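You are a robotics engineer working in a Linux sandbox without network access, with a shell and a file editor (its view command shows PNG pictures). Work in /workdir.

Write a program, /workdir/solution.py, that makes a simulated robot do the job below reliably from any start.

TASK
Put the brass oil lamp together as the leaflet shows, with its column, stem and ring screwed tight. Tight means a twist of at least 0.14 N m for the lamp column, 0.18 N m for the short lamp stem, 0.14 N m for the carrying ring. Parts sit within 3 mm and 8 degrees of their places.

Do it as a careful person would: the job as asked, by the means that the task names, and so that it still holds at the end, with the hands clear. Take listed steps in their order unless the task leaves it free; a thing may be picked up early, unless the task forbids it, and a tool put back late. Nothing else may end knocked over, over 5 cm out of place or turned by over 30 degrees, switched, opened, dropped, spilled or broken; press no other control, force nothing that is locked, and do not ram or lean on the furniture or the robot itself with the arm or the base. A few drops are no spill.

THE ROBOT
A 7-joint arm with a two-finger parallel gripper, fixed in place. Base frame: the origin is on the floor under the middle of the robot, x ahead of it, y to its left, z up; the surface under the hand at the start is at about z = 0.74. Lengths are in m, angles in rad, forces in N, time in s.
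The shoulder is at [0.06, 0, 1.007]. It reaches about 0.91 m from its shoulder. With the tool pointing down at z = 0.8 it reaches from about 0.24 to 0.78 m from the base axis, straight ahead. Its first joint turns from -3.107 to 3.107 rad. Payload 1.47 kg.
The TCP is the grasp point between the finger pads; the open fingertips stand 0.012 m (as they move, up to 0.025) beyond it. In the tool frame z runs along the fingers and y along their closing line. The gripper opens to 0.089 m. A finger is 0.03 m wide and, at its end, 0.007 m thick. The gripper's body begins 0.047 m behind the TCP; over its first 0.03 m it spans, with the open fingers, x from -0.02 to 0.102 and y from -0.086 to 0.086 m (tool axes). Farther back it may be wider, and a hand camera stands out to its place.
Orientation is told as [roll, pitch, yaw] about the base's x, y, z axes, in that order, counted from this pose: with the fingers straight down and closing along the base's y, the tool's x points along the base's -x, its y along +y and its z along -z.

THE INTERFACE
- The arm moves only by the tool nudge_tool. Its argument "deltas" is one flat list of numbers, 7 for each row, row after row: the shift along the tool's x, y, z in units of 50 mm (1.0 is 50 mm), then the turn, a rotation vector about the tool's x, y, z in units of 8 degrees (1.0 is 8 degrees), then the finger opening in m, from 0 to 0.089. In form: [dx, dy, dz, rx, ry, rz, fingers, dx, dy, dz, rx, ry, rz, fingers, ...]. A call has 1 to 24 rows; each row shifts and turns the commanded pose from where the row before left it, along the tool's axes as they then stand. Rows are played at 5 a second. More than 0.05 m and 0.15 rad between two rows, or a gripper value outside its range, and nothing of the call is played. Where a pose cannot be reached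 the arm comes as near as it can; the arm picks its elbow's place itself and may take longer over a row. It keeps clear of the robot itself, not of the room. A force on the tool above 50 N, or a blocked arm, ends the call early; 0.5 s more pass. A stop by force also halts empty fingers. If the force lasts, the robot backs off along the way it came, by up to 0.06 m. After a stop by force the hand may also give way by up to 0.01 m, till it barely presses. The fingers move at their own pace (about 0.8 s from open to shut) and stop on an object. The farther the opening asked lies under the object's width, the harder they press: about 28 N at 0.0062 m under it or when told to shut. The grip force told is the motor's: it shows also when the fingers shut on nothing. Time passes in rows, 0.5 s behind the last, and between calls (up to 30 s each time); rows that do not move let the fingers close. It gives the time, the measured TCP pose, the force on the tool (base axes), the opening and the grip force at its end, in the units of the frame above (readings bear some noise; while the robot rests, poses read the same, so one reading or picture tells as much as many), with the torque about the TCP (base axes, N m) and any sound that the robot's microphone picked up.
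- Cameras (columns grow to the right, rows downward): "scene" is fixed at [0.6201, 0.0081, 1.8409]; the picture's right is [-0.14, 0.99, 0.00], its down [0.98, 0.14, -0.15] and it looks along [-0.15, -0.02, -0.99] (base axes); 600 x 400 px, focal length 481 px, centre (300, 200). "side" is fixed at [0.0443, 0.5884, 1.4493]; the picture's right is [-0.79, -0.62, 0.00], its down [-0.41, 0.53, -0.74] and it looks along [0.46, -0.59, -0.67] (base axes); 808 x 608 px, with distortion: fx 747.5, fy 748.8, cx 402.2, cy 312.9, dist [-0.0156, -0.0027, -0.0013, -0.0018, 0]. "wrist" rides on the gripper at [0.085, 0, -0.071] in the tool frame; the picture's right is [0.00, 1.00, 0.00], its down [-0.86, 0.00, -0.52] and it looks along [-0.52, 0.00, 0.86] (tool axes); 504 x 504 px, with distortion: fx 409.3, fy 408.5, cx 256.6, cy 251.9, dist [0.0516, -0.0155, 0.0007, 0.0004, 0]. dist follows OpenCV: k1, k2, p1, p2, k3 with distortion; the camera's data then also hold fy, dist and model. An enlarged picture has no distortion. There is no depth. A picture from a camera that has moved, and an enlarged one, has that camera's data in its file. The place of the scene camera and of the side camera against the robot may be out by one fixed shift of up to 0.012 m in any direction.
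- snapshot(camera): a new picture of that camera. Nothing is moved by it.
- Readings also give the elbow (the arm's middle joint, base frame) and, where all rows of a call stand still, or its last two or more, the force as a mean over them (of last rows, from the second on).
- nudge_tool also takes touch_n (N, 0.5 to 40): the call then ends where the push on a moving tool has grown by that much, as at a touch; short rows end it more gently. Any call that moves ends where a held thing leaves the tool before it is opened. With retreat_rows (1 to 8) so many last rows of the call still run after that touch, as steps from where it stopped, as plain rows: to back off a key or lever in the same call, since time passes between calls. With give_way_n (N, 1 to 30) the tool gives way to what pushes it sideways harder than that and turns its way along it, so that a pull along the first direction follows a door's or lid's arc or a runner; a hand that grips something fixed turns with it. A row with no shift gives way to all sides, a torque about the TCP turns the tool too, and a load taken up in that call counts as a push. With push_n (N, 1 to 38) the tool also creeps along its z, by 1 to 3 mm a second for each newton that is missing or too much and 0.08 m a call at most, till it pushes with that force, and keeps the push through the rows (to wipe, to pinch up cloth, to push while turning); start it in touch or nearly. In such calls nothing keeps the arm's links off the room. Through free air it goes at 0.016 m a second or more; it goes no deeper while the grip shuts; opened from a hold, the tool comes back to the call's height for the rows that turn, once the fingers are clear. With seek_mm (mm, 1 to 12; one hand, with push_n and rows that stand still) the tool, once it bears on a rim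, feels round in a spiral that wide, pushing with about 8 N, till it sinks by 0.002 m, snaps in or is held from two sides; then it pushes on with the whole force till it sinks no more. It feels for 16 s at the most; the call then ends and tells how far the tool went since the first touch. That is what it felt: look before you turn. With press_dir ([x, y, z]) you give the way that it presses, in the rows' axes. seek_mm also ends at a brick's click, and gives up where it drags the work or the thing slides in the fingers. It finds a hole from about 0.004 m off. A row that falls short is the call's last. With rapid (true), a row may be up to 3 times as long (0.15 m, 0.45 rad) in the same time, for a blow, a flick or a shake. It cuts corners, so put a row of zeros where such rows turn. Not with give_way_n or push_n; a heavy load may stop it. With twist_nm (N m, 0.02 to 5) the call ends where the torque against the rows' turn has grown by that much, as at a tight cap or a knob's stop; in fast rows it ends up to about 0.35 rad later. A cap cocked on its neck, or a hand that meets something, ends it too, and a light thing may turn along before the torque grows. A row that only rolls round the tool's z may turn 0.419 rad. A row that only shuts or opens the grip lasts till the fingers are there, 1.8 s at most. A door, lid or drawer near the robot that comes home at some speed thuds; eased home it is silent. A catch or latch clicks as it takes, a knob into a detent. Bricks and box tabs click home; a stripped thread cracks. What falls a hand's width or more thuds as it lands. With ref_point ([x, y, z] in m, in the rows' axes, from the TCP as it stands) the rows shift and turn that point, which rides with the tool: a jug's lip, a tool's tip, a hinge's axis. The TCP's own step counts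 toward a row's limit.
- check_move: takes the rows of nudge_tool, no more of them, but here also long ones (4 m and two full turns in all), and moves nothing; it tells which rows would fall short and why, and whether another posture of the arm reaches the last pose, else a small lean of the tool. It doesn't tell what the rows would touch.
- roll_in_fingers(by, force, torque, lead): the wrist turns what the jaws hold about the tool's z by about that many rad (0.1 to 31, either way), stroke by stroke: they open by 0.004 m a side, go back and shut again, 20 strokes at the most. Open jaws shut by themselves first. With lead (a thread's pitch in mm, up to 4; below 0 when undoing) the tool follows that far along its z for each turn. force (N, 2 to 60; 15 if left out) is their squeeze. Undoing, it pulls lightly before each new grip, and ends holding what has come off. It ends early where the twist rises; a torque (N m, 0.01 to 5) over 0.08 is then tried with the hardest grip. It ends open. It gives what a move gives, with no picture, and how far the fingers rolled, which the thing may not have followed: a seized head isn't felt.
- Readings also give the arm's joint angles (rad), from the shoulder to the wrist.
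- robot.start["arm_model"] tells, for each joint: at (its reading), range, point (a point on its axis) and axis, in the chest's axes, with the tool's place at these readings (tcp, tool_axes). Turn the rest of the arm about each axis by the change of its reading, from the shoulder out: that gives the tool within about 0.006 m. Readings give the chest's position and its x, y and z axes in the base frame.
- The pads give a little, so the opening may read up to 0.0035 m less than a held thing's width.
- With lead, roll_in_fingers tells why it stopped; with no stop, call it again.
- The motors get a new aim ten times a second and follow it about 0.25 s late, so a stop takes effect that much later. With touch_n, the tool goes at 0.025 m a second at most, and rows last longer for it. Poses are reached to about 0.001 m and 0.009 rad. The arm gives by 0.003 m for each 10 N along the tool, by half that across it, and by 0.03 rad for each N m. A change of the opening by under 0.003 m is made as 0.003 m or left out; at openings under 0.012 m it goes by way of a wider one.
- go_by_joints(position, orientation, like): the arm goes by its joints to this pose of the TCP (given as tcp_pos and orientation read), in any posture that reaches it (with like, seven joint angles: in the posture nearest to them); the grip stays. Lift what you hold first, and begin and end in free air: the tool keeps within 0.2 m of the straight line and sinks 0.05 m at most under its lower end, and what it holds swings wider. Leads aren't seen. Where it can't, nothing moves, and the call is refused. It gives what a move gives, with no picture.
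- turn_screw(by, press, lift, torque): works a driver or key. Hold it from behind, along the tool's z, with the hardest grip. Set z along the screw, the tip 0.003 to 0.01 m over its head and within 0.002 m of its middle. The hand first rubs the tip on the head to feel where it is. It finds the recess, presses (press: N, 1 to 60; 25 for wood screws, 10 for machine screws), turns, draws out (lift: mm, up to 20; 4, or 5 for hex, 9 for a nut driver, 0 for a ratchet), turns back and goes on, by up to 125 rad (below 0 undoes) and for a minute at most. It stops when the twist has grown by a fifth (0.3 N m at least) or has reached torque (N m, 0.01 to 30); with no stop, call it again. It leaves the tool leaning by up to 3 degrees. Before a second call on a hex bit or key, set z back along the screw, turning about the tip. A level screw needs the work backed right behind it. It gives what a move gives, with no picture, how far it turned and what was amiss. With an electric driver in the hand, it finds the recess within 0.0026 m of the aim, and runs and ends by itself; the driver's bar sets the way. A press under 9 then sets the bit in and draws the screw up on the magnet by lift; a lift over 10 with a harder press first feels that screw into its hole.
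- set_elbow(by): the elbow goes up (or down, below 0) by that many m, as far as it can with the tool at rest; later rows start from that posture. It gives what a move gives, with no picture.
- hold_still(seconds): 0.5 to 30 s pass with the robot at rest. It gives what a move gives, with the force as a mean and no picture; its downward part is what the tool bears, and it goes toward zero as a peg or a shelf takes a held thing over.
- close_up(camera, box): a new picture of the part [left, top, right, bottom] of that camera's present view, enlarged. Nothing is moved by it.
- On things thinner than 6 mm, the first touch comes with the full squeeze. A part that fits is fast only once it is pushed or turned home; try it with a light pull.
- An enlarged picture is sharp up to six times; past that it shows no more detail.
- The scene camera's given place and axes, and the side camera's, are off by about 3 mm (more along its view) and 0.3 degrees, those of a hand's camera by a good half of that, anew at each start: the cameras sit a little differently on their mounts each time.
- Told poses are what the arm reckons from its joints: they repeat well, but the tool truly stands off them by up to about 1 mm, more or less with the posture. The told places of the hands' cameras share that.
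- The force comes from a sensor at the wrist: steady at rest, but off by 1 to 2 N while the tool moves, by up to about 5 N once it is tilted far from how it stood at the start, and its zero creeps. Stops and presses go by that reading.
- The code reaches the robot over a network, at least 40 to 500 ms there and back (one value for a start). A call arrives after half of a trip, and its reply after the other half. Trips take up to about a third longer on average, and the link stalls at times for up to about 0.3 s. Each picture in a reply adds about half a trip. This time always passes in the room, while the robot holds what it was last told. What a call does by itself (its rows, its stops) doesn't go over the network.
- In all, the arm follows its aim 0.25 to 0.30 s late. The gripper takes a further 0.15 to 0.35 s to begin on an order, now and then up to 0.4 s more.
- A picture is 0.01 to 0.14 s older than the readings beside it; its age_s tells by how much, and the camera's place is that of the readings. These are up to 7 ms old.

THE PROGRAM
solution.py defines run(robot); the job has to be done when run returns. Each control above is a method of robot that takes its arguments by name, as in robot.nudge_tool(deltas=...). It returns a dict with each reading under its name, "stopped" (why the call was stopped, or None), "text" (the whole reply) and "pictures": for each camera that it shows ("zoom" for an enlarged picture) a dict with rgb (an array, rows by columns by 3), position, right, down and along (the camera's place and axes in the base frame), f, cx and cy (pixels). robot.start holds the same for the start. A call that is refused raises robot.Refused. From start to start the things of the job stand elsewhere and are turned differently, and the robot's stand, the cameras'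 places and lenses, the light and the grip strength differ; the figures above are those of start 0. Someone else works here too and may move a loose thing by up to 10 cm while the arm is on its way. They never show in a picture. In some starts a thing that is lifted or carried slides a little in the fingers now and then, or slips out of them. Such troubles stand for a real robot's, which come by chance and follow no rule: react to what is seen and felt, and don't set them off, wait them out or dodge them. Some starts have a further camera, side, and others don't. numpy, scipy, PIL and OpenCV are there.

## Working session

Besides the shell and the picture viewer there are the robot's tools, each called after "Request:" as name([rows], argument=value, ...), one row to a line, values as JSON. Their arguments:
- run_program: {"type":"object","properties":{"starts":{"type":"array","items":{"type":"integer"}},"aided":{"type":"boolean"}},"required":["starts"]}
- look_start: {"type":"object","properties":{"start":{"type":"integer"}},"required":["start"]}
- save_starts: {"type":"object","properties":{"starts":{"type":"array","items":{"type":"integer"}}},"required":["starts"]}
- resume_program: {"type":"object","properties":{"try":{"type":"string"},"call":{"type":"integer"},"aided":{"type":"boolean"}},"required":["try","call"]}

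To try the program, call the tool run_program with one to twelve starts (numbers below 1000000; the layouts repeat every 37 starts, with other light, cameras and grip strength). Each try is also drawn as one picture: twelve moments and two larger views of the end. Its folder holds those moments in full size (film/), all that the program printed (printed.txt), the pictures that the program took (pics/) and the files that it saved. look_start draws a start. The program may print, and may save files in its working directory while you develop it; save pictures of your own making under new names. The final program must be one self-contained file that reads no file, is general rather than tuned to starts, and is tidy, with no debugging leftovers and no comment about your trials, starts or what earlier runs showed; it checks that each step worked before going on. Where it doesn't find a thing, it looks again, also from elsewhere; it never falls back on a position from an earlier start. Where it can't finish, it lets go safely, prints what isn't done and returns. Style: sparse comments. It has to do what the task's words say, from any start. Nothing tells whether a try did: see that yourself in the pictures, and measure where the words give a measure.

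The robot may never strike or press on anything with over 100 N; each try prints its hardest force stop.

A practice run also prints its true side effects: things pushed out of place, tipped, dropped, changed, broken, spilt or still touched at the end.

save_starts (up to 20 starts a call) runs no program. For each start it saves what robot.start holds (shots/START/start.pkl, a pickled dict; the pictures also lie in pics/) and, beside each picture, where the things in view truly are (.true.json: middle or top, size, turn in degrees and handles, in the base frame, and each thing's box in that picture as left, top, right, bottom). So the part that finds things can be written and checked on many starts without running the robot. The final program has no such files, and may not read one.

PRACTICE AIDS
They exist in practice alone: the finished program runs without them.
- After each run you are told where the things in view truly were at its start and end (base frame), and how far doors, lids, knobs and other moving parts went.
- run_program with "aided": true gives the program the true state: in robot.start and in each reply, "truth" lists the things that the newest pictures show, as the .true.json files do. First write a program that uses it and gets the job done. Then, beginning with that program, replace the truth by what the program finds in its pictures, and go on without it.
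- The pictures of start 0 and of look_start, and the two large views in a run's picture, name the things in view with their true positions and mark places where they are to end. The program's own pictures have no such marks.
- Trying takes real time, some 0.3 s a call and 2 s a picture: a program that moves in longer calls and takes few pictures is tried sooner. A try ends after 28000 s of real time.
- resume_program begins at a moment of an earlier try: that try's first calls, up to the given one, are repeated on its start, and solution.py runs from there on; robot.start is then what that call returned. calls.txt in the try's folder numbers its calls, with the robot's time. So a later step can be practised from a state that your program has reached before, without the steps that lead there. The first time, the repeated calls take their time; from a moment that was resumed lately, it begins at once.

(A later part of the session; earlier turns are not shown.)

```bash
cd /workdir && cat src/f_job.py
```

```text
# ---------------------------------------------------------------- knowing where things are

FLAT = [0.01, 0.01, 0.0006, 0.003, 0.003]
FIXED = 1e-4
AXIAL = ('foot', 'column', 'lid', 'stem')
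ON_FONT = ('font', 'wick holder', 'shade')


class Bench:
    """What is known of the things on the table, and the looks that keep it so."""

    def __init__(self, robot):
        self.things = []
        self.arm = Arm(robot, self.things)
        self.scene_error = np.zeros(3)
        self.places = np.array([self.arm.chain.shoulder * [1, 1, 0] + r * level(a * DEG) + PLANE * Z
                                for r in np.linspace(0.3, 0.63, 23) for a in range(-76, 77, 2)])
        self.margins = np.zeros(len(self.places))
        self.emptied = []
        self.stale, self.lamp_moved, self.calibrated = True, False, False

    def loose(self, kind):
        return [t for t in self.things if t.kind == kind and not t.fitted]

    def lamp(self, *kinds):
        return [t for t in self.things if t.fitted and (t.kind in kinds or not kinds)]

    def missing(self):
        kinds = [t.kind for t in self.things]
        return [kind for kind, n in INVENTORY.items() for _ in range(n - kinds.count(kind))]

    def trial(self, pics, things, slack, reach=5 * MM, axes=np.eye(3), guess=np.eye(4)):
        """How well these things fit the pictures at best, and the motion that takes them there."""
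        copies = [Thing(t.kind, guess @ t.T) for t in things]
        score = fit(pics, copies, slack, [t for t in self.things if t not in things], reach, axes)
        return score, copies[0].T @ inverse(things[0].T)

    def measure(self, pics, thing, reach=5 * MM):
        """Fits a loose thing to the pictures, within the ways that it can rest."""
        spin = FIXED if thing.kind in ROUND else 0.2
        if thing.upright:
            thing.T = about(thing.centre, swung(thing.T[:3, 2], Z)) @ thing.T if not thing.aloft else thing.T
            slack, axes = FLAT + [spin], np.eye(3)
        else:
            slack, axes = [0.01, 0.01, 0.005, spin, 0.2, 0.2], frame(Z, thing.T[:3, 2], Z)[:3, :3]
        score = fit(pics, [thing], slack, self.things, reach, axes)
        if thing.kind == 'shade' and abs(thing.T[2, 1]) > 0.99 and thing.centre[2] < TABLE + 9 * MM:
            along = turn((heading(thing.T[:3, 2]) + np.pi / 2) * Z)
            laid = on_table('shade', shift(thing.centre) @ along @ rest_poses('shade')[0][0]) @ inverse(thing.T)
            as_laid, motion = self.trial(pics, [thing], [0.01, 0.01, FIXED, FIXED, FIXED, 0.2], 2 * MM, guess=laid)
            if not as_laid < score - 0.06:
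                thing.T, score = motion @ thing.T, as_laid
        if not thing.upright and thing.points[:, 2].min() < TABLE:
            thing.T = on_table(thing.kind, thing.T)
        return score

    def slot_is_filled(self, shade, pic):
        """Whether a shade stands in this slot of its block; without a close picture, whether one was left there."""
        place = shade.T[:3, 3]
        if pic is None:
            return all(np.linalg.norm(place - empty) > 0.03 for empty in self.emptied)
        score = self.measure([pic], shade, 7 * MM)
        if score < 0.3:
            self.emptied.append(place)
        return score > 0.65

    def detect(self, view, kinds, known, pic=None):
        found = find(view, [kind for kind in kinds if SHAPES[kind].colour in ('paper', 'wood')], known)
        for shade in [shade for t in known + found if t.kind == 'shade block' for shade in shades_in(t)]:
            others = [t for t in known + found if t.kind == 'shade']
            if (len(others) < INVENTORY['shade'] and all(np.linalg.norm(t.centre - shade.centre) > 0.03 for t in others)
                    and self.slot_is_filled(shade, pic)):
                found.append(shade)
        left = list(kinds)
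        for thing in found:
            left.remove(thing.kind)
        return found + find(view, [kind for kind in left if 'brass' in SHAPES[kind].colour], known + found)

    def overview(self):
        """The table as the scene camera shows it, the arm being swung aside."""
        arm, pics = self.arm, []
        if not self.things:
            pics = arm.scene_pictures()
            arm.slide(max(0, 1.08 - arm.T[2, 3]) * Z, step=0.04)
        for side in sorted((-1.45, 1.45), key=lambda a: abs(a - arm.q[0])):
            out = level(side)
            goals = [frame(-Z, out, arm.chain.shoulder * [1, 1, 0] + r * out + 1.08 * Z) for r in (0.46, 0.52, 0.4)]
            try:
                arm.go_to_one(goals, [0, 1, 2])
            except Setback:
                continue
            pics += arm.scene_pictures()
        pics = pics or arm.scene_pictures()
        for pic in pics:
            pic.C = shift(-self.scene_error) @ pic.C
        return plan_view(pics)

    def survey(self):
        """Finds the loose things anew."""
        view = self.overview()
        before = [t for t in self.things if not t.fitted and t is not self.arm.held
                  and view.shows(apply(t.T, t.shape.corners)).mean() > 0.7]
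        self.things[:] = [t for t in self.things if t not in before]
        for new in self.detect(view, self.missing(), list(self.things)):
            same = [t for t in before if t.kind == new.kind and t.kind not in PERIOD
                    and np.linalg.norm(t.centre - new.centre) < 0.006 and t.T[:3, 2] @ new.T[:3, 2] > 0.9]
            self.things.append(same[0] if same else new)
        self.margins = np.maximum(self.margins, table_margins(view, self.things, self.places))
        self.stale = False
        trace('survey; missing', self.missing(), pic=view, things=self.things)  #DBG

    def refresh(self, pic):
        """Brings the loose things that a picture from the hand shows up to date."""
        doubtful = {}
        for thing in [t for t in self.things if not t.fitted and t is not self.arm.held]:
            share = pic.shows(thing.points).mean()
            if share > 0.1:
                before = thing.T
                score = self.measure([pic], thing, 7 * MM)
                if not score > 0.6:
                    thing.T = before
                    if share > 0.7 and np.isfinite(score) and thing.kind != 'leaflet':
                        doubtful[thing] = score
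        kinds = [t.kind for t in doubtful] + [kind for kind in self.missing() if kind != 'leaflet']
        if not kinds:
            return
        self.things[:] = [t for t in self.things if t not in doubtful]
        for new in self.detect(plan_view([pic]), kinds, list(self.things), pic):
            doubtful[new] = np.nan_to_num(self.measure([pic], new, 7 * MM)) - 0.05
        trace('doubtful', [(t.kind, round(float(s), 2), t.centre) for t, s in doubtful.items()], pic=pic, things=self.things + list(doubtful))  #DBG
        for thing in sorted(doubtful, key=doubtful.get, reverse=True):
            twin = any(t.kind == thing.kind and np.linalg.norm(t.centre - thing.centre) < 0.014 for t in self.things)
            if thing.kind in self.missing() and doubtful[thing] > 0.3 and not twin:
                self.things.append(thing)
        self.stale = self.stale or any(t.kind in self.missing() for t in doubtful)

    def search(self, kind):
        """Goes over the table with the hand's camera till a loose thing of this kind is found."""
        places = [r * level(a * DEG) for r, angles in ((0.4, (-60, -20, 20, 60)), (0.7, (75, 50, 25, 0, -25, -50)))
                  for a in angles]
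        for tilt, place in itertools.product((0, 0.55), places):
            try:
                self.arm.look(place + TABLE * Z, 0.45, [slanted(tilt, heading(place) + np.pi / 2)])
            except Setback:
                continue
            self.refresh(self.arm.picture())
            if self.loose(kind):
                return
        raise Missing(f'no {kind} is to be found')

    def in_sight(self, thing):
        """A test for tool poses: whether the hand's camera sees most of the thing from there."""
        points = thing.points[::len(thing.shape.points) // 30 + 1]
        others = [t for t in self.things if t not in (thing, self.arm.held) and t.points[:, 2].max() > TABLE + 0.03]

        def hidden(eye):
            return np.any([t.shape.hides(apply(inverse(t.T), points), apply(inverse(t.T), eye)) for t in others], 0)

        anyway = np.all([hidden(thing.centre - 0.3 * slanted(0.7, angle)) for angle in circle(6)], 0)
        return lambda T, q: np.mean(hidden((T @ self.arm.mount)[:3, 3]) & ~anyway) < 0.3

    def locate(self, kind, preference=lambda thing: 0):
        """Looks at a loose thing of this kind from above; gives it with the picture."""
        arm = self.arm
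        if self.stale or not self.loose(kind):
            self.survey()
        if not self.loose(kind):
            self.search(kind)
        thing = max(self.loose(kind), key=preference)
        sights = [-Z]
        if kind == 'shade' and abs(thing.T[2, 1]) < 0.5:
            sights = [slanted(0.5, heading(side * thing.T[:3, 1])) for side in (-1, 1)]
        for _ in range(2):
            arm.look(thing.centre, 0.28, sights, self.in_sight(thing))
            if arm.width < 0.012:
                arm.spread(0.05)
            self.refresh(arm.picture())
            if self.stale or not self.loose(kind):
                break
            place = thing.centre
            thing = min(self.loose(kind), key=lambda t: np.linalg.norm(t.centre - place))
            if np.linalg.norm(thing.centre - place) < 0.06:
                pic = arm.picture(thing.centre, thing.shape.radius + 0.012)
                score = self.measure([pic], thing)
                trace('locate', kind, score, thing.centre, lean(thing.T @ DOWN) / DEG, pic=pic, things=[thing])  #DBG
                if score > 0.55:
                    return thing, pic
                self.things.remove(thing)
                break
        raise Setback(f'the {kind} cannot be made out')

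    def calibrate(self, foot, pic):
        """Measures the foot, and how the hand's camera truly sits, from views all round it."""
        arm, pics = self.arm, [pic]
        out = unit((foot.centre - arm.chain.shoulder) * [1, 1, 0])
        leans = np.arange(0, 41, 5) * DEG
        for height, rolls in ((0.16, (2.0, -2.0)), (0.07, (-2.0, 0, 2.0))):
            arm.go_to_one([frame(slanted(a, heading(out)), out, foot.centre) @ shift(-(height + 0.008) * Z)
                           for a in leans], 10 * leans, margin=0.015)
            for roll in rolls:
                try:
                    arm.travel(np.r_[arm.q[:6], roll], arm.T @ turn((roll - arm.q[6]) * Z))
                except Setback:
                    continue
                pics.append(arm.picture(foot.centre, 0.085))
        scores = [self.trial([pic], [foot], FLAT + [FIXED], 4 * MM)[0] for pic in pics]
        if len(pics) < 4 or not np.min(scores) > 0.6:
            raise Setback('the foot was not seen from all round')
        told = pic.C
        score = fit(pics, [foot], [0.005, 0.005, 0.0003, 1e-3, 1e-3, FIXED], lens=[0.001] * 3 + [0.004] * 3)
        arm.lens = arm.lens @ inverse(told) @ pic.C
        self.calibrated = True
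        trace('lens', score, scores, arm.lens[:3, 3] * 1000, rotvec(arm.lens) / DEG, foot.T[:3, 3], self.scene_error, np.median(arm.offsets, 0) * 1000)  #DBG

    def match_cameras(self):
        """Takes the scene camera's error from where the hand's camera sees the foot."""
        for foot in self.loose('foot'):
            self.arm.look(foot.centre, 0.3)
            score, motion = self.trial([self.arm.picture()], [foot], [0.02, 0.02, 0.0003, 1e-3, 1e-3, FIXED], 0.022)
            if score > 0.7:
                self.scene_error = (foot.centre - apply(motion, foot.centre)) * [1, 1, 0]
                for thing in self.things:
                    thing.T = shift(-self.scene_error) @ thing.T

    def track_lamp(self, pics, reach=8 * MM):
        """Fits the lamp to the pictures; its font and its ring may have turned as well."""
        core = [t for t in self.lamp(*AXIAL) if t.checked]
        score, motion = self.trial(pics, core, [reach, reach, 0.3 * MM] + [FIXED] * 3, reach)
        way = (apply(motion, core[0].centre) - core[0].centre) * [1, 1, 0]
        self.lamp_moved = not score > 0.55
        trace('track', score, way * 1000)  #DBG
        if self.lamp_moved:
            raise Setback('the lamp is not where it was')
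        if np.linalg.norm(way) < 2 * MM:
            for pic in pics:
                pic.C = shift(-way) @ pic.C
        else:
            for thing in self.lamp():
                thing.T = shift(way) @ thing.T
        for part in self.lamp('font', 'ring'):
            best = (0.55, 0)
            for angle in sorted(np.arange(-80, 91, 10) * DEG, key=abs):
                score, motion = self.trial(pics, [part], [0.4 * MM] * 3 + [0.002, 0.002, 0.1], 7 * MM,
                                           guess=about(part.centre, turn(angle * Z)))
                best = max(best, (np.nan_to_num(score), rotvec(motion)[2]))
                if best[0] > 0.75:
                    break
            trace(part.kind, 'turned', best[0], best[1] / DEG, angle / DEG)  #DBG
            for thing in self.lamp(*ON_FONT) if part.kind == 'font' else [part]:
                thing.T = about(part.centre, turn(best[1] * Z)) @ thing.T

    def find_lamp(self):
        arm, foot = self.arm, self.lamp('foot')[0]
        for take in (self.lamp_view, self.overview):
            known = [t for t in self.things if not t.fitted and np.linalg.norm(t.centre - foot.centre) > 0.2]
            for seen in find(take(), ['foot'], known):
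                way = (seen.centre - foot.centre) * [1, 1, 0]
                for thing in self.lamp():
                    thing.T = shift(way) @ thing.T
                arm.look(foot.centre, 0.42)
                try:
                    return self.track_lamp([arm.picture()], 0.022)
                except Setback:
                    continue
        raise Setback('the lamp is not to be found')

    def lamp_view(self):
        self.arm.look(self.lamp('foot')[0].centre, 0.45)
        return plan_view([self.arm.picture()])


# ---------------------------------------------------------------- the job

PITCH = 1.25 * MM
THREAD = 3 * PITCH
# For each screwed part: the twist asked for, and the width and the fingertips' height at which it is turned.
SCREWED = {'column': (0.14, 32, 56.5), 'stem': (0.18, 27, 19), 'ring': (0.14, 8, 33)}
# For each part on the lamp's axis: its height above the table, and how far it slides over the part below.
STACK = {'column': (32, 12), 'font': (92, 65.5), 'lid': (126, 31.5), 'stem': (146, 11.5), 'ring': (196, 12)}
STEPS = ['column', 'font', 'lid', 'stem', 'ring'] + ['wick holder'] * 4 + ['shade'] * 2
PATIENCE = 900


class Job(Bench):
    def __init__(self, robot):
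        super().__init__(robot)
        self.grasp, self.tried, self.misses = None, [], 0
        self.vetted, self.inspected, self.aimed_at = [], False, np.zeros(3)

    def to_do(self):
< truncated lines 291-540 >
...    if prices[i] < 100 and len(chosen) < 5 and all(np.linalg.norm(places[i] - p) > 0.06 for p in chosen):
                chosen.append(places[i])
                for angle in circle(12):
                    T = on_table(thing.kind, shift(places[i]) @ turn(angle * Z) @ rest)
                    seats.append(Seat(T, 0.0, 2 * MM, prices[i] + 1.0 * (1 + T[:3, 2] @ unit(places[i] * [1, 1, 0]))))
        return seats

    def placing(self, seats):
        return best_placing(self.arm, [(0, self.grasp)], seats, self.arm.obstacles())[2] if seats else None

    def put_down(self):
        """Sets the held thing down on the table."""
        arm, thing, grasp = self.arm, self.arm.held, self.grasp
        hanging = swung(arm.T[:3, 2], -Z) @ shift(-thing.centre) @ thing.T
        raised = [Seat(seat.above(0.01), 0.0, price=seat.price) for seat in self.spots(thing, hanging)]
        seat = self.placing(self.spots(thing)) or self.placing(raised)
        if seat is None:
            raise Setback(f'there is no place to put the {thing.kind} down')
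        arm.go_near(seat.q, seat.above(STANDOFF) @ grasp.G)
        arm.move(seat.above(8 * MM) @ grasp.G, step=0.012)
        arm.slide(-0.024 * Z, step=1.5 * MM, touch_n=4, rest=0)
        thing.T = on_table(thing.kind, shift(thing.centre) @ resting(thing))
        trace('put down', thing.kind, thing.centre)  #DBG
        self.let_go()

    # ------------------------------------------------------------ fitting parts

    def seats(self, kind):
        if not self.lamp() or kind != self.to_do()[0]:
            return []
        foot = self.lamp('foot')[0].T
        if kind in STACK:
            height, entry = np.multiply(STACK[kind], MM)
            free = THREAD * (kind in SCREWED)
            across = heading(foot[:3, 3] - self.arm.chain.shoulder) + np.pi / 2
            return [Seat(shift(foot[:3, 3] + (height + free) * Z) @ turn(a * Z), entry - free,
                         price=(kind == 'font') * abs(wrap(a - across, np.pi))) for a in circle(24)]
        font = self.lamp('font')[0].T
        if kind == 'wick holder':
            seats = [Seat(font @ cup @ shift(24 * MM * Z) @ turn(a * Z), 12 * MM, 2 * MM)
                     for cup in CUPS for a in circle(18)]
        else:
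            seats = [Seat(font @ slot @ shift(19.7 * MM * Z) @ turn(a * Z), 16.5 * MM)
                     for slot in SLOTS for a in circle(2)]
        taken = [t.T[:2, 3] for t in self.lamp(kind)]
        return [seat for seat in seats if all(np.linalg.norm(place - seat.T[:2, 3]) > 0.02 for place in taken)]

    def deliver(self):
        arm, thing = self.arm, self.arm.held
        seat = self.placing(self.seats(thing.kind)) if self.misses < 4 else None
        if seat is None:
            return self.put_down()
        self.misses, self.aimed_at = self.misses + 1, seat.T[:3, 3]
        self.aim(seat)
        if not self.insert(seat):
            arm.slide((seat.entry + HOVER - self.height_over(seat)) * Z, step=0.005)
            raise Setback(f'the {thing.kind} does not go in')
        thing.T, thing.fitted, self.misses, self.inspected = seat.T, True, 0, False
        if thing.kind == 'shade' and self.grasp.width > 3 * MM:
            self.stand_up(thing)
        self.let_go()

    def stand_up(self, shade):
        """A shade may tip against the wall of its slot as the fingers open; they then take it and set it upright."""
        arm, start, axis = self.arm, self.arm.T, shade.T[:3, 0]

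        def tipped(angle):
            return about(apply(shade.T, 4 * MM * Z), turn(angle * axis))

        arm.held = None
        for again in range(4):
            arm.fingers(self.grasp.opening)
            pic = arm.picture(shade.centre, 0.06)
            pic.cluttered = True
            fits = [self.trial([pic], [shade], [MM] * 3 + [0.03] * 3, 3 * MM, guess=tipped(a * DEG)) for a in (0, -3, 3)]
            score, motion = max(fits, key=lambda result: np.nan_to_num(result[0]))
            tilt = rotvec(motion) @ axis
            trace('NOTE tipped', score, tilt / DEG, pic=pic, things=[Thing('shade', motion @ shade.T)])  #DBG
            if not (score > 0.8 and 1.7 * DEG < abs(tilt) < 7 * DEG):
                return
            if again:
                arm.move(start, step=0.003)
            arm.fingers(0)
            arm.move(tipped(-tilt) @ arm.T, step=0.002, touch_n=5)

    def aim(self, seat):
        """Brings the held part over its seat, measuring both on the way."""
        arm, grasp, kind = self.arm, self.grasp, self.arm.held.kind
        arm.go_near(seat.q, seat.above(seat.entry + STANDOFF) @ grasp.G)
        planned, pics = grasp.G, []
        for height, radius in ((STANDOFF, 0.075), (HOVER, 0.06)):
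            if pics:
                arm.move(seat.above(seat.entry + height) @ grasp.G, step=0.012)
            pics.append(arm.picture(seat.above(seat.entry)[:3, 3], radius))
            self.check_hold()
            if (np.linalg.norm(rotvec(inverse(planned) @ grasp.G)) > 4 * DEG
                    or np.linalg.norm(planned[:3, 3] - grasp.G[:3, 3]) > 3 * MM):
                self.misses -= 0.5
                raise Setback(f'the {kind} has shifted in the fingers')
        parts = self.lamp() if kind in STACK else self.lamp('font')
        slack = [2 * MM, 2 * MM, 0.4 * MM] + ([FIXED] * 3 if kind in STACK else [0.004, 0.004, 0.03])
        score, motion = self.trial(pics, parts, slack, 3 * MM)
        trace('target', score, (apply(motion, seat.T[:3, 3]) - seat.T[:3, 3]) * 1000, rotvec(motion) / DEG, arm.q, pic=pics[-1], things=[Thing(t.kind, motion @ t.T) for t in parts] + [arm.held])  #DBG
        if score < 0.45:
            self.lamp_moved = True
            arm.slide(STANDOFF * Z)
            raise Setback('the lamp is not where it was')
        if np.isfinite(score):
            seat.T = motion @ seat.T

    def height_over(self, seat):
        return self.arm.held.T[2, 3] - seat.T[2, 3]

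    def sink(self, by):
        """Lowers the hand by so much at most; gives whether it met something."""
        far = by > 0.02
        return bool(self.arm.slide(-by * Z, step=(2.5 if far else 1.2) * MM, touch_n=6 if far else 4, rest=0))

    def insert(self, seat):
        """Lowers the held part into its seat, feeling round wherever it catches."""
        arm = self.arm
        for _ in range(2):
            arm.move(seat.above(seat.entry + 2.5 * MM) @ self.grasp.G, step=0.005)
        seeks = 0
        for way in (min(seat.entry + 4.5 * MM, 0.015), None, None, None, None):
            caught = self.sink(way or self.height_over(seat) + 3.5 * MM)
            height = self.height_over(seat)
            trace('sink', caught, height * 1000, arm.reply['ft_force'], arm.reply['wrist_torque'])  #DBG
            if caught and height > seat.fall + 2.5 * MM:
                if seeks > 2:
                    break
                seeks += 1
                arm.play([np.zeros(6)] * 2, push_n=8, seek_mm=3, press_dir=(-Z @ arm.T[:3, :3]).tolist())
                trace('SEEK', height * 1000, self.height_over(seat) * 1000, (arm.held.T[:3, 3] - seat.T[:3, 3]) * 1000, arm.reply['stopped'])  #DBG
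                if self.height_over(seat) > height - 1.5 * MM:
                    break
            if self.height_over(seat) <= seat.fall + (2.5 if caught else 1.0) * MM:
                return self.height_over(seat) > -2.7 * MM
        return False

    # ------------------------------------------------------------ screwing

    def twist(self, thing, angle, rest=0, **options):
        """Turns the gripped part along its thread; gives whether a rising torque stopped that."""
        arm, start, n = self.arm, self.arm.T, int(angle / 0.35) + 1
        row = np.array([0, 0, PITCH / (2 * np.pi), 0, 0, 1]) * angle / n
        stopped = arm.play([row] * n + [np.zeros(6)] * rest, **options)
        turned = wrap(rotvec(inverse(start) @ arm.T)[2] - angle / 2) + angle / 2
        left = thing.T[2, 3] - self.proper_place(thing)[2, 3]
        thing.T = shift(-min(turned * PITCH / (2 * np.pi), left) * Z) @ thing.T @ turn(-turned * Z)
        trace('twist', angle, turned, arm.reply['wrist_torque'], arm.reply['ft_force'], arm.T[:3, 3] * 1000, arm.width, arm.q[6])  #DBG
        return 'torque' in (stopped or '')

    def tighten(self, thing, torque):
        """Turns on in small steps till the wrist, at rest, reads this torque. Pressing down keeps the foot still."""
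        arm, tight = self.arm, False
        arm.slide(-2 * MM * Z)
        for _ in range(24):
            if tight or arm.q[6] > 2.85:
                break
            self.twist(thing, 0.04, rest=2)
            tight = arm.reply['wrist_torque'][2] >= torque
        trace('NOTE tight', thing.kind, tight, torque, arm.reply['wrist_torque'][2], _)  #DBG
        arm.slide(2 * MM * Z)
        return tight

    def screw(self, thing):
        """Turns a part home from above, stroke by stroke, and tightens it."""
        arm = self.arm
        asked, width, tips = SCREWED[thing.kind]
        width, flat = width * MM, thing.kind == 'ring'
        clear, rise = 0.058 if flat else width + 0.012, 0.07 if thing.kind == 'column' else 0.045

        def grip(across, higher=0.0):
            return frame(-Z, across, thing.T[:3, 3] + (tips * MM + fingertip(width) + higher) * Z)

        yaw = heading(thing.T[:3, 3] - arm.chain.shoulder) + (0.4 if flat else 2.7)
        if flat:
            yaw -= (yaw - heading(thing.T[:3, 0])) % np.pi
        self.misses += 1
        arm.fingers(clear)
        arm.go_to_one([grip(level(yaw), rise)], [0], margin=0.004)
        try:
            arm.move(grip(level(yaw), 0.008), step=0.015)
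            if arm.move(grip(level(yaw)), step=0.002, touch_n=5) and arm.T[2, 3] > grip(X, 2.5 * MM)[2, 3]:
                raise Setback(f'the {thing.kind} stands too high to be screwed')
            snug = False
            for _ in range(16 if flat else 10):
                zero = arm.reply['wrist_torque'][2]
                arm.fingers(0)
                if not -4.5 * MM < arm.width - width < 3 * MM:
                    raise Setback(f'the fingers missed the {thing.kind}')
                if snug:
                    thing.tight, snug = self.tighten(thing, zero + 1.35 * asked), False
                    if thing.tight:
                        return
                else:
                    snug = self.twist(thing, 2.8 - arm.q[6], twist_nm=0.1)
                arm.fingers(clear)
                back = np.pi * (arm.q[6] > 0.35) if flat else max(arm.q[6] - 1.5, 0) if snug else arm.q[6] + 2.8
                n = int(back / 0.41) + 1
                arm.play([np.array([0, 0, -3 * MM, 0, 0, 0])] + [np.array([0, 0, 0, 0, 0, -back / n])] * n)
                arm.move(grip(arm.T[:3, 0]), rest=2 * snug)
            raise Setback(f'the {thing.kind} does not get tight')
        finally:
            arm.fingers(clear)
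            arm.slide(rise * Z)

    # ------------------------------------------------------------ checking

    def proper_place(self, thing):
        """Where a fitted part belongs, turned as it is."""
        if thing.kind not in STACK:
            return thing.T
        place = self.lamp('foot')[0].T[:3, 3] + STACK[thing.kind][0] * MM * Z
        return shift(place) @ turn(heading(thing.T[:3, 0]) * Z)

    def sits_right(self, pic, thing):
        guess = self.proper_place(thing) @ inverse(thing.T)
        spin = FIXED if thing.kind in ROUND else 0.1
        play, tilt = (0.4 * MM, 0.01) if thing.kind in STACK else (1.5 * MM, 0.04)
        score, motion = self.trial([pic], [thing], [play, play, 4 * MM, tilt, tilt, spin], guess=guess)
        off = (motion @ thing.T)[:3, 3] - (guess @ thing.T)[:3, 3]
        trace('sits', thing.kind, score, off * 1000, rotvec(motion @ inverse(guess)) / DEG, pic=pic, things=[Thing(thing.kind, motion @ thing.T)])  #DBG
        leans = thing.kind == 'shade' and lean(motion @ thing.T @ DOWN) > 2.4 * DEG
        return score > 0.7 and np.linalg.norm(off) < 3 * MM and not leans

    def side_look(self, thing, angles, distance=0.25, margin=0.02):
        arm = self.arm
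        arm.look(thing.centre, distance, [slanted(45 * DEG, angle) for angle in angles], self.in_sight(thing))
        pics = [arm.picture(), arm.picture(thing.centre, thing.shape.radius + margin)]
        self.track_lamp(pics)
        pics[1].cluttered = True
        return pics[1]

    def confirm(self, thing):
        """Looks whether a part sits in its place; one that does not is screwed on, taken off or sought."""
        pics, angles = [], circle(12)
        for _ in range(2):
            pics.append(self.side_look(thing, angles))
            if self.sits_right(pics[-1], thing) and (thing.tight or thing.kind not in SCREWED):
                thing.T, thing.checked = self.proper_place(thing), True
                return
            angles = heading(pics[-1].C[:3, 2]) + np.array([-1.5, 1.5])
        thing.T, slack = self.proper_place(thing), [4 * MM, 4 * MM, 6 * MM, 0.15, 0.15, 0.15]
        fits = [self.trial(pics, [thing], slack, 7 * MM, guess=shift(height * Z))
                for height in np.arange(0, 0.07 if thing.kind == 'font' else 0.035, 0.007)]
        score, motion = max(fits, key=lambda result: np.nan_to_num(result[0]))
        trace('NOTE astray', thing.kind, score, (motion @ thing.T)[:3, 3] - thing.T[:3, 3], rotvec(motion) / DEG, pic=pics[-1], things=[Thing(thing.kind, motion @ thing.T)])  #DBG
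        self.misses = 0
        if not score > 0.78:
            self.things.remove(thing)
        elif thing.kind in SCREWED and (motion @ thing.T)[2, 3] < thing.T[2, 3] + THREAD + 3 * MM:
            thing.T, thing.tight = shift(max((motion @ thing.T - thing.T)[2, 3], 0) * Z) @ thing.T, False
        else:
            thing.T, thing.fitted = motion @ thing.T, False
        raise Setback(f'the {thing.kind} does not sit in its place')

    def inspect(self):
        """Looks the lamp over from two sides; a part that is not seen in its place has to be confirmed anew."""
        stem, doubtful = self.lamp('stem')[0], self.lamp('ring', 'wick holder', 'shade')
        for side in (-1, 1):
            pic = self.side_look(stem, [heading(stem.centre) + 0.8 * side], 0.33, 0.11)
            doubtful = [thing for thing in doubtful if not self.sits_right(pic, thing)]
        for thing in doubtful:
            thing.checked = False
        trace('NOTE inspect', [t.kind for t in doubtful])  #DBG
        self.inspected = True


def resting(thing):
    """The thing's nearest way of resting on a bare table, round the origin."""
    axis = thing.T[:3, 2]
    stands = thing.kind not in LYING or (axis[2] > 0.7 and thing.kind != 'ring')
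    tilt = 0 if stands else LYING[thing.kind] * DEG
    return swung(axis, -slanted(tilt, heading(-axis))) @ shift(-thing.centre) @ thing.T


def run(robot):
    job = Job(robot)
    trace(job=job)  #DBG
    reason = job.work()
    if reason:
        job.give_up()
        print(f'Not done: {", ".join(job.to_do()) or "the last look"}; {reason}.')
```

```bash
cd /workdir && sed -n 286,545p src/f_job.py
```

```text
        super().__init__(robot)
        self.grasp, self.tried, self.misses = None, [], 0
        self.vetted, self.inspected, self.aimed_at = [], False, np.zeros(3)

    def to_do(self):
        left = list(STEPS)
        for thing in self.lamp(*STEPS):
            if thing.checked:
                left.remove(thing.kind)
        return left

    def step(self):
        unchecked = [t for t in self.lamp() if not t.checked]
        if self.arm.held and not self.lamp_moved:
            self.deliver()
        elif not self.lamp():
            self.begin()
        elif self.lamp_moved:
            self.find_lamp()
        elif unchecked and unchecked[0].kind in SCREWED and not unchecked[0].tight and not self.misses:
            self.screw(unchecked[0])
        elif unchecked:
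            self.confirm(unchecked[0])
        elif self.to_vet():
            self.vet(self.to_vet()[0])
        elif self.to_do():
            self.fetch(self.to_do()[0])
        else:
            self.inspect()

    def work(self):
        """Goes step by step till the lamp is finished, or till too many steps in a row have brought nothing."""
        least, reason, idle, since = len(STEPS), None, 0, self.arm.reply['time_s']
        while self.to_do() or not self.inspected:
            if idle > 60 or self.arm.reply['time_s'] > since + PATIENCE:
                return reason or 'it made no headway'
            try:
                self.step()
            except (Setback, self.arm.robot.Refused) as setback:
                trace('SETBACK', setback)  #DBG
                reason = setback
            idle += 1
            if len(self.to_do()) < least:
                least, reason, idle, since = len(self.to_do()), None, 0, self.arm.reply['time_s']
                self.tried, self.arm.shunned = [], []
        return None

    def give_up(self):
        """Leaves what the hand holds on the table, or else on whatever is below it."""
        for release in (self.put_down, self.lower_and_let_go):
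            with contextlib.suppress(Setback, self.arm.robot.Refused):
                if self.arm.held:
                    release()

    def lower_and_let_go(self):
        self.sink(self.arm.held.points[:, 2].min() - TABLE)
        self.let_go()

    def begin(self):
        """Takes the foot as the lamp's start; one too far out to be worked on from above is brought nearer first."""
        self.arm.fingers(OPEN)
        if not self.things:
            self.survey()
            self.match_cameras()
        foot, pic = self.locate('foot')
        if not self.calibrated:
            self.calibrate(foot, pic)
        if np.linalg.norm((foot.centre - self.arm.chain.shoulder)[:2]) > 0.645:
            self.take(foot, pic)
        else:
            foot.T, foot.fitted, foot.checked = shift([*foot.T[:2, 3], TABLE]), True, True

    def to_vet(self):
        early = len(self.lamp()) == 1
        return [t for t in self.things if early and t.kind in STEPS[1:] and t not in self.vetted]

    def vet(self, thing):
        """Moves a part away early if the finished lamp would be in the way of taking it."""
        foot = self.lamp('foot')[0].T[:3, 3]
        planned = [Thing(kind, shift(foot + height * MM * Z) @ turn((heading(foot) + np.pi / 2) * Z))
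                   for kind, (height, _) in STACK.items()]

        def cost(part, more):
            return grasp_cost(self.arm, part, Obstacles([t for t in self.things if t is not part] + more))

        self.vetted.append(thing)
        if cost(thing, planned) > 3:
            thing, pic = self.locate(thing.kind, lambda t: -np.linalg.norm(t.centre - thing.centre))
            trace('NOTE vet', thing.kind, thing.centre, cost(thing, planned), cost(thing, []))  #DBG
            if cost(thing, planned) > cost(thing, []) + 1:
                self.take(thing, pic)

    # ------------------------------------------------------------ taking and putting down

    def fetch(self, kind):
        def ease(thing):
            failures = sum(np.linalg.norm(T[:3, 3] - thing.centre) < 0.03 for T in self.tried)
            return thing.aloft - np.linalg.norm(thing.centre - self.arm.chain.shoulder) - 0.15 * failures

        try:
            self.take(*self.locate(kind, ease))
        except Missing:
            self.presume(kind)
            raise

    def presume(self, kind):
        """Takes a missing part to have fallen into the seat last aimed at, till a look says otherwise."""
        thing = Thing(kind, min(self.seats(kind), key=lambda seat: np.linalg.norm(seat.T[:3, 3] - self.aimed_at)).T)
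        thing.fitted, self.misses = True, 1
        self.things.append(thing)

    def take(self, thing, pic):
        kind = thing.kind
        grasp = (plan(self.arm, thing, self.seats(kind), self.tried)
                 or plan(self.arm, thing, self.spots(thing), self.tried))
        self.tried.append(thing.T @ grasp.G if grasp else shift(thing.centre))
        if grasp is None:
            self.drag(thing)
            raise Setback(f'the {kind} cannot be taken where it lies')
        self.pick(thing, grasp, pic)

    def way_out(self, thing):
        """A free way over the table that leaves the thing more in the open and within reach."""
        points = thing.points[::len(thing.shape.points) // 200 + 1]
        others = [t for t in self.things if t is not thing]
        safe = (self.places[self.margins > thing.shape.radius + 0.012] - thing.centre) * [1, 1, 0]

        def gaps(way):
            return -np.array([t.shape.depth(apply(inverse(t.T), points + way)).max() for t in others])

        least, ways = np.minimum(gaps(0), 3 * MM) - 0.7 * MM, []
        for direction in map(level, circle(24) + len(self.tried)):
            ahead = safe[unit(safe) @ direction > 0.99] @ direction
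            for way in np.outer(np.arange(0.01, min(ahead.max(initial=0), 0.125), 0.01), direction):
                left = gaps(way)
                if (left < least).any():
                    break
                out = np.linalg.norm((thing.centre + way - self.arm.chain.shoulder)[:2])
                merit = np.minimum(left - 0.045, 0).sum() - 0.2 * max(out - 0.55, 0) + 0.02 * (way @ direction)
                ways.append((merit, way))
        if not ways:
            raise Setback(f'the {thing.kind} is hemmed in')
        return max(ways, key=lambda entry: entry[0])[1]

    def drag(self, thing):
        """Presses the shut fingertips on a thing and draws it into the open."""
        arm, obstacles, boxes, way = self.arm, self.arm.obstacles(thing), hand_boxes(0), self.way_out(thing)
        top = min(thing.points, key=lambda point: np.linalg.norm((point - thing.centre)[:2]) - point[2])
        goals = []
        for tilt, angle, roll in itertools.product((0, 20, 40, 55), circle(12), circle(4)):
            T = frame(slanted(tilt * DEG, angle), level(angle + roll), top)
            tips = apply(T, box_corners(boxes[:2]).reshape(-1, 3))
            goals.append(shift(top + 0.03 * Z - tips[tips[:, 2] < tips[:, 2].min() + MM].mean(0)) @ T)

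        def clear(hover, q):
            path = [shift(share * way - 0.03 * Z) @ hover for share in np.linspace(0, 1, 6)]
            return arm.follows(q, path, obstacles) and all(
                obstacles.hand_gap(T, boxes[4:]) > 6 * MM and obstacles.hand_gap(T, boxes[:4]) > 0 for T in path)

        arm.fingers(0)
        arm.go_to_one(goals, 2 * lean(np.array(goals)), 0.015, clear)
        trace('NOTE drag', thing.kind, top, way, lean(arm.T) / DEG)  #DBG
        if self.sink(0.038):
            arm.slide(way, step=0.008, push_n=5, press_dir=(-Z @ arm.T[:3, :3]).tolist())
            thing.T = shift(way) @ thing.T
            trace('dragged', arm.reply['ft_force'], arm.T[:3, 3])  #DBG
        arm.slide(0.04 * Z)

    def pick(self, thing, grasp, pic):
        arm, self.grasp = self.arm, grasp
        arm.spread(grasp.opening)
        arm.go_near(grasp.q, thing.T @ grasp.G @ shift(-BACK_OFF * Z))
        if arm.opening != grasp.opening:
            arm.fingers(grasp.opening)
        before = thing.centre
        close = arm.picture(thing.centre, thing.shape.radius + 0.012)
        self.measure([pic, close], thing, 3 * MM)
        score = support([close], [thing], self.things)
        trace('pick', thing.kind, score, (thing.centre - before) * 1000, 'lean', lean(arm.T) / DEG, grasp.pad, grasp.width, arm.q, pic=close, things=[thing])  #DBG
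        if score < 0.5 or np.linalg.norm(thing.centre - before) > 6 * MM:
            raise Setback(f'the {thing.kind} is not where it was')
        goal = thing.T @ grasp.G
        lowest = apply(goal, box_corners(grasp.shut[:2]))[..., 2].min()
        goal = shift(max(0, TABLE + 1.0 * MM - lowest) * Z) @ goal
        arm.move(goal @ shift(-0.035 * Z), rest=0)
        if arm.move(goal, step=0.004, touch_n=7) and np.linalg.norm(arm.T[:3, 3] - goal[:3, 3]) > 2.5 * MM:
            self.let_go()
            raise Setback(f'the hand met something on its way to the {thing.kind}')
        if thing.flat:
            self.feel_for_table()
        arm.fingers(0)
        trace('shut', arm.width, arm.reply['grip_force'], arm.reply['ft_force'], (arm.T[:3, 3] - goal[:3, 3]) * 1000)  #DBG
        if not -4.5 * MM < arm.width - grasp.width < 2.5 * MM:
            self.let_go()
            raise Setback(f'the fingers missed the {thing.kind}')
        arm.hold = inverse(arm.T) @ thing.T
        arm.hold[1, 3] = inverse(grasp.G)[1, 3]
        arm.held, arm.held_width = thing, arm.width
        self.misses = 0
        if thing.kind == 'shade':
            self.emptied.append(thing.T[:3, 3])
        arm.slide((0.08 if thing.aloft else 0.04) * Z, step=0.01)
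        self.check_hold()

    def feel_for_table(self):
        """Sets the fingertips so that they just brush the table when shut; they reach farther as they close."""
        arm = self.arm
        growth = (fingertip(self.grasp.width) - fingertip(arm.width)) * np.cos(lean(arm.T))
        z0 = arm.T[2, 3]  #DBG
        if self.sink(growth + 5 * MM):
            trace('NOTE table', (arm.T[2, 3] - z0) * 1000, growth * 1000, arm.reply['ft_force'])  #DBG
            arm.slide((growth - 0.4 * MM) * Z)

    def check_hold(self):
        """Measures how the thing lies in the fingers; a plate held by its faces shows the camera too little."""
        arm, thing, grasp = self.arm, self.arm.held, self.grasp
        if grasp.width < 3 * MM:
            return
        pics, axes = [arm.picture(thing.centre, thing.shape.radius + 0.012)], arm.T[:3, :3]
        score, motion = self.trial(pics, [thing], [0.6 * MM, 0.3 * MM, 0.6 * MM, 0.006, 0.015, 0.006], 2 * MM, axes)
        firm = score  #DBG
        pivot, bar = apply(arm.T, (grasp.pad[0], 0, fingertip(grasp.width) - grasp.pad[1])), score + 0.06
        for angle, drop in itertools.product((0, -12, 12, -25, 25, -40, 40), (0, 0.007)):
            if not score < 0.88:
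                break
            guess = shift(-drop * Z) @ about(pivot, turn(angle * DEG * axes[:, 1]))
            slid = self.trial(pics, [thing], [4 * MM, 0.5 * MM, 4 * MM, 0.02, 0.15, 0.02], 5 * MM, axes, guess)
            if slid[0] > bar:
                score, motion = slid
                bar = score + 0.02
        trace('hold', thing.kind, firm, score, (apply(motion, thing.centre) - thing.centre) @ axes * 1000, rotvec(motion) @ axes / DEG, arm.width, pic=pics[0], things=[Thing(thing.kind, motion @ thing.T)])  #DBG
        if score < 0.6:
            self.misses += 2
            raise Setback(f'the {thing.kind} is not seen in the fingers')
        thing.T = motion @ thing.T
        arm.hold = inverse(arm.T) @ thing.T
        grasp.G = inverse(arm.hold)

    def let_go(self):
        arm = self.arm
        arm.held = None
        arm.fingers(self.grasp.opening)
        arm.slide(4 * MM * Z, rest=0)
        arm.move(arm.T @ shift(-BACK_OFF * Z), step=0.012)

    def spots(self, thing, rest=None):
        """Free places on the table, within easy reach, where the thing could rest."""
        places, margins = self.places, self.margins - thing.shape.radius
        room = self.arm.obstacles(thing).tree.query(places)[0] - thing.shape.radius
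        out = np.linalg.norm((places - self.arm.chain.shoulder)[:, :2], axis=1)
        prices = 25 * np.maximum(0.06 - room, 0) + 30 * np.maximum(0.06 - margins, 0) + 6 * np.maximum(out - 0.53, 0)
        prices += np.linalg.norm(places - thing.centre, axis=1) + 100 * (np.minimum(room, margins) < 0.012)
        rest, seats, chosen = resting(thing) if rest is None else rest, [], []
        for i in np.argsort(prices):
            if prices[i] < 100 and len(chosen) < 5 and all(np.linalg.norm(places[i] - p) > 0.06 for p in chosen):
                chosen.append(places[i])
                for angle in circle(12):
                    T = on_table(thing.kind, shift(places[i]) @ turn(angle * Z) @ rest)
                    seats.append(Seat(T, 0.0, 2 * MM, prices[i] + 1.0 * (1 + T[:3, 2] @ unit(places[i] * [1, 1, 0]))))
        return seats
```

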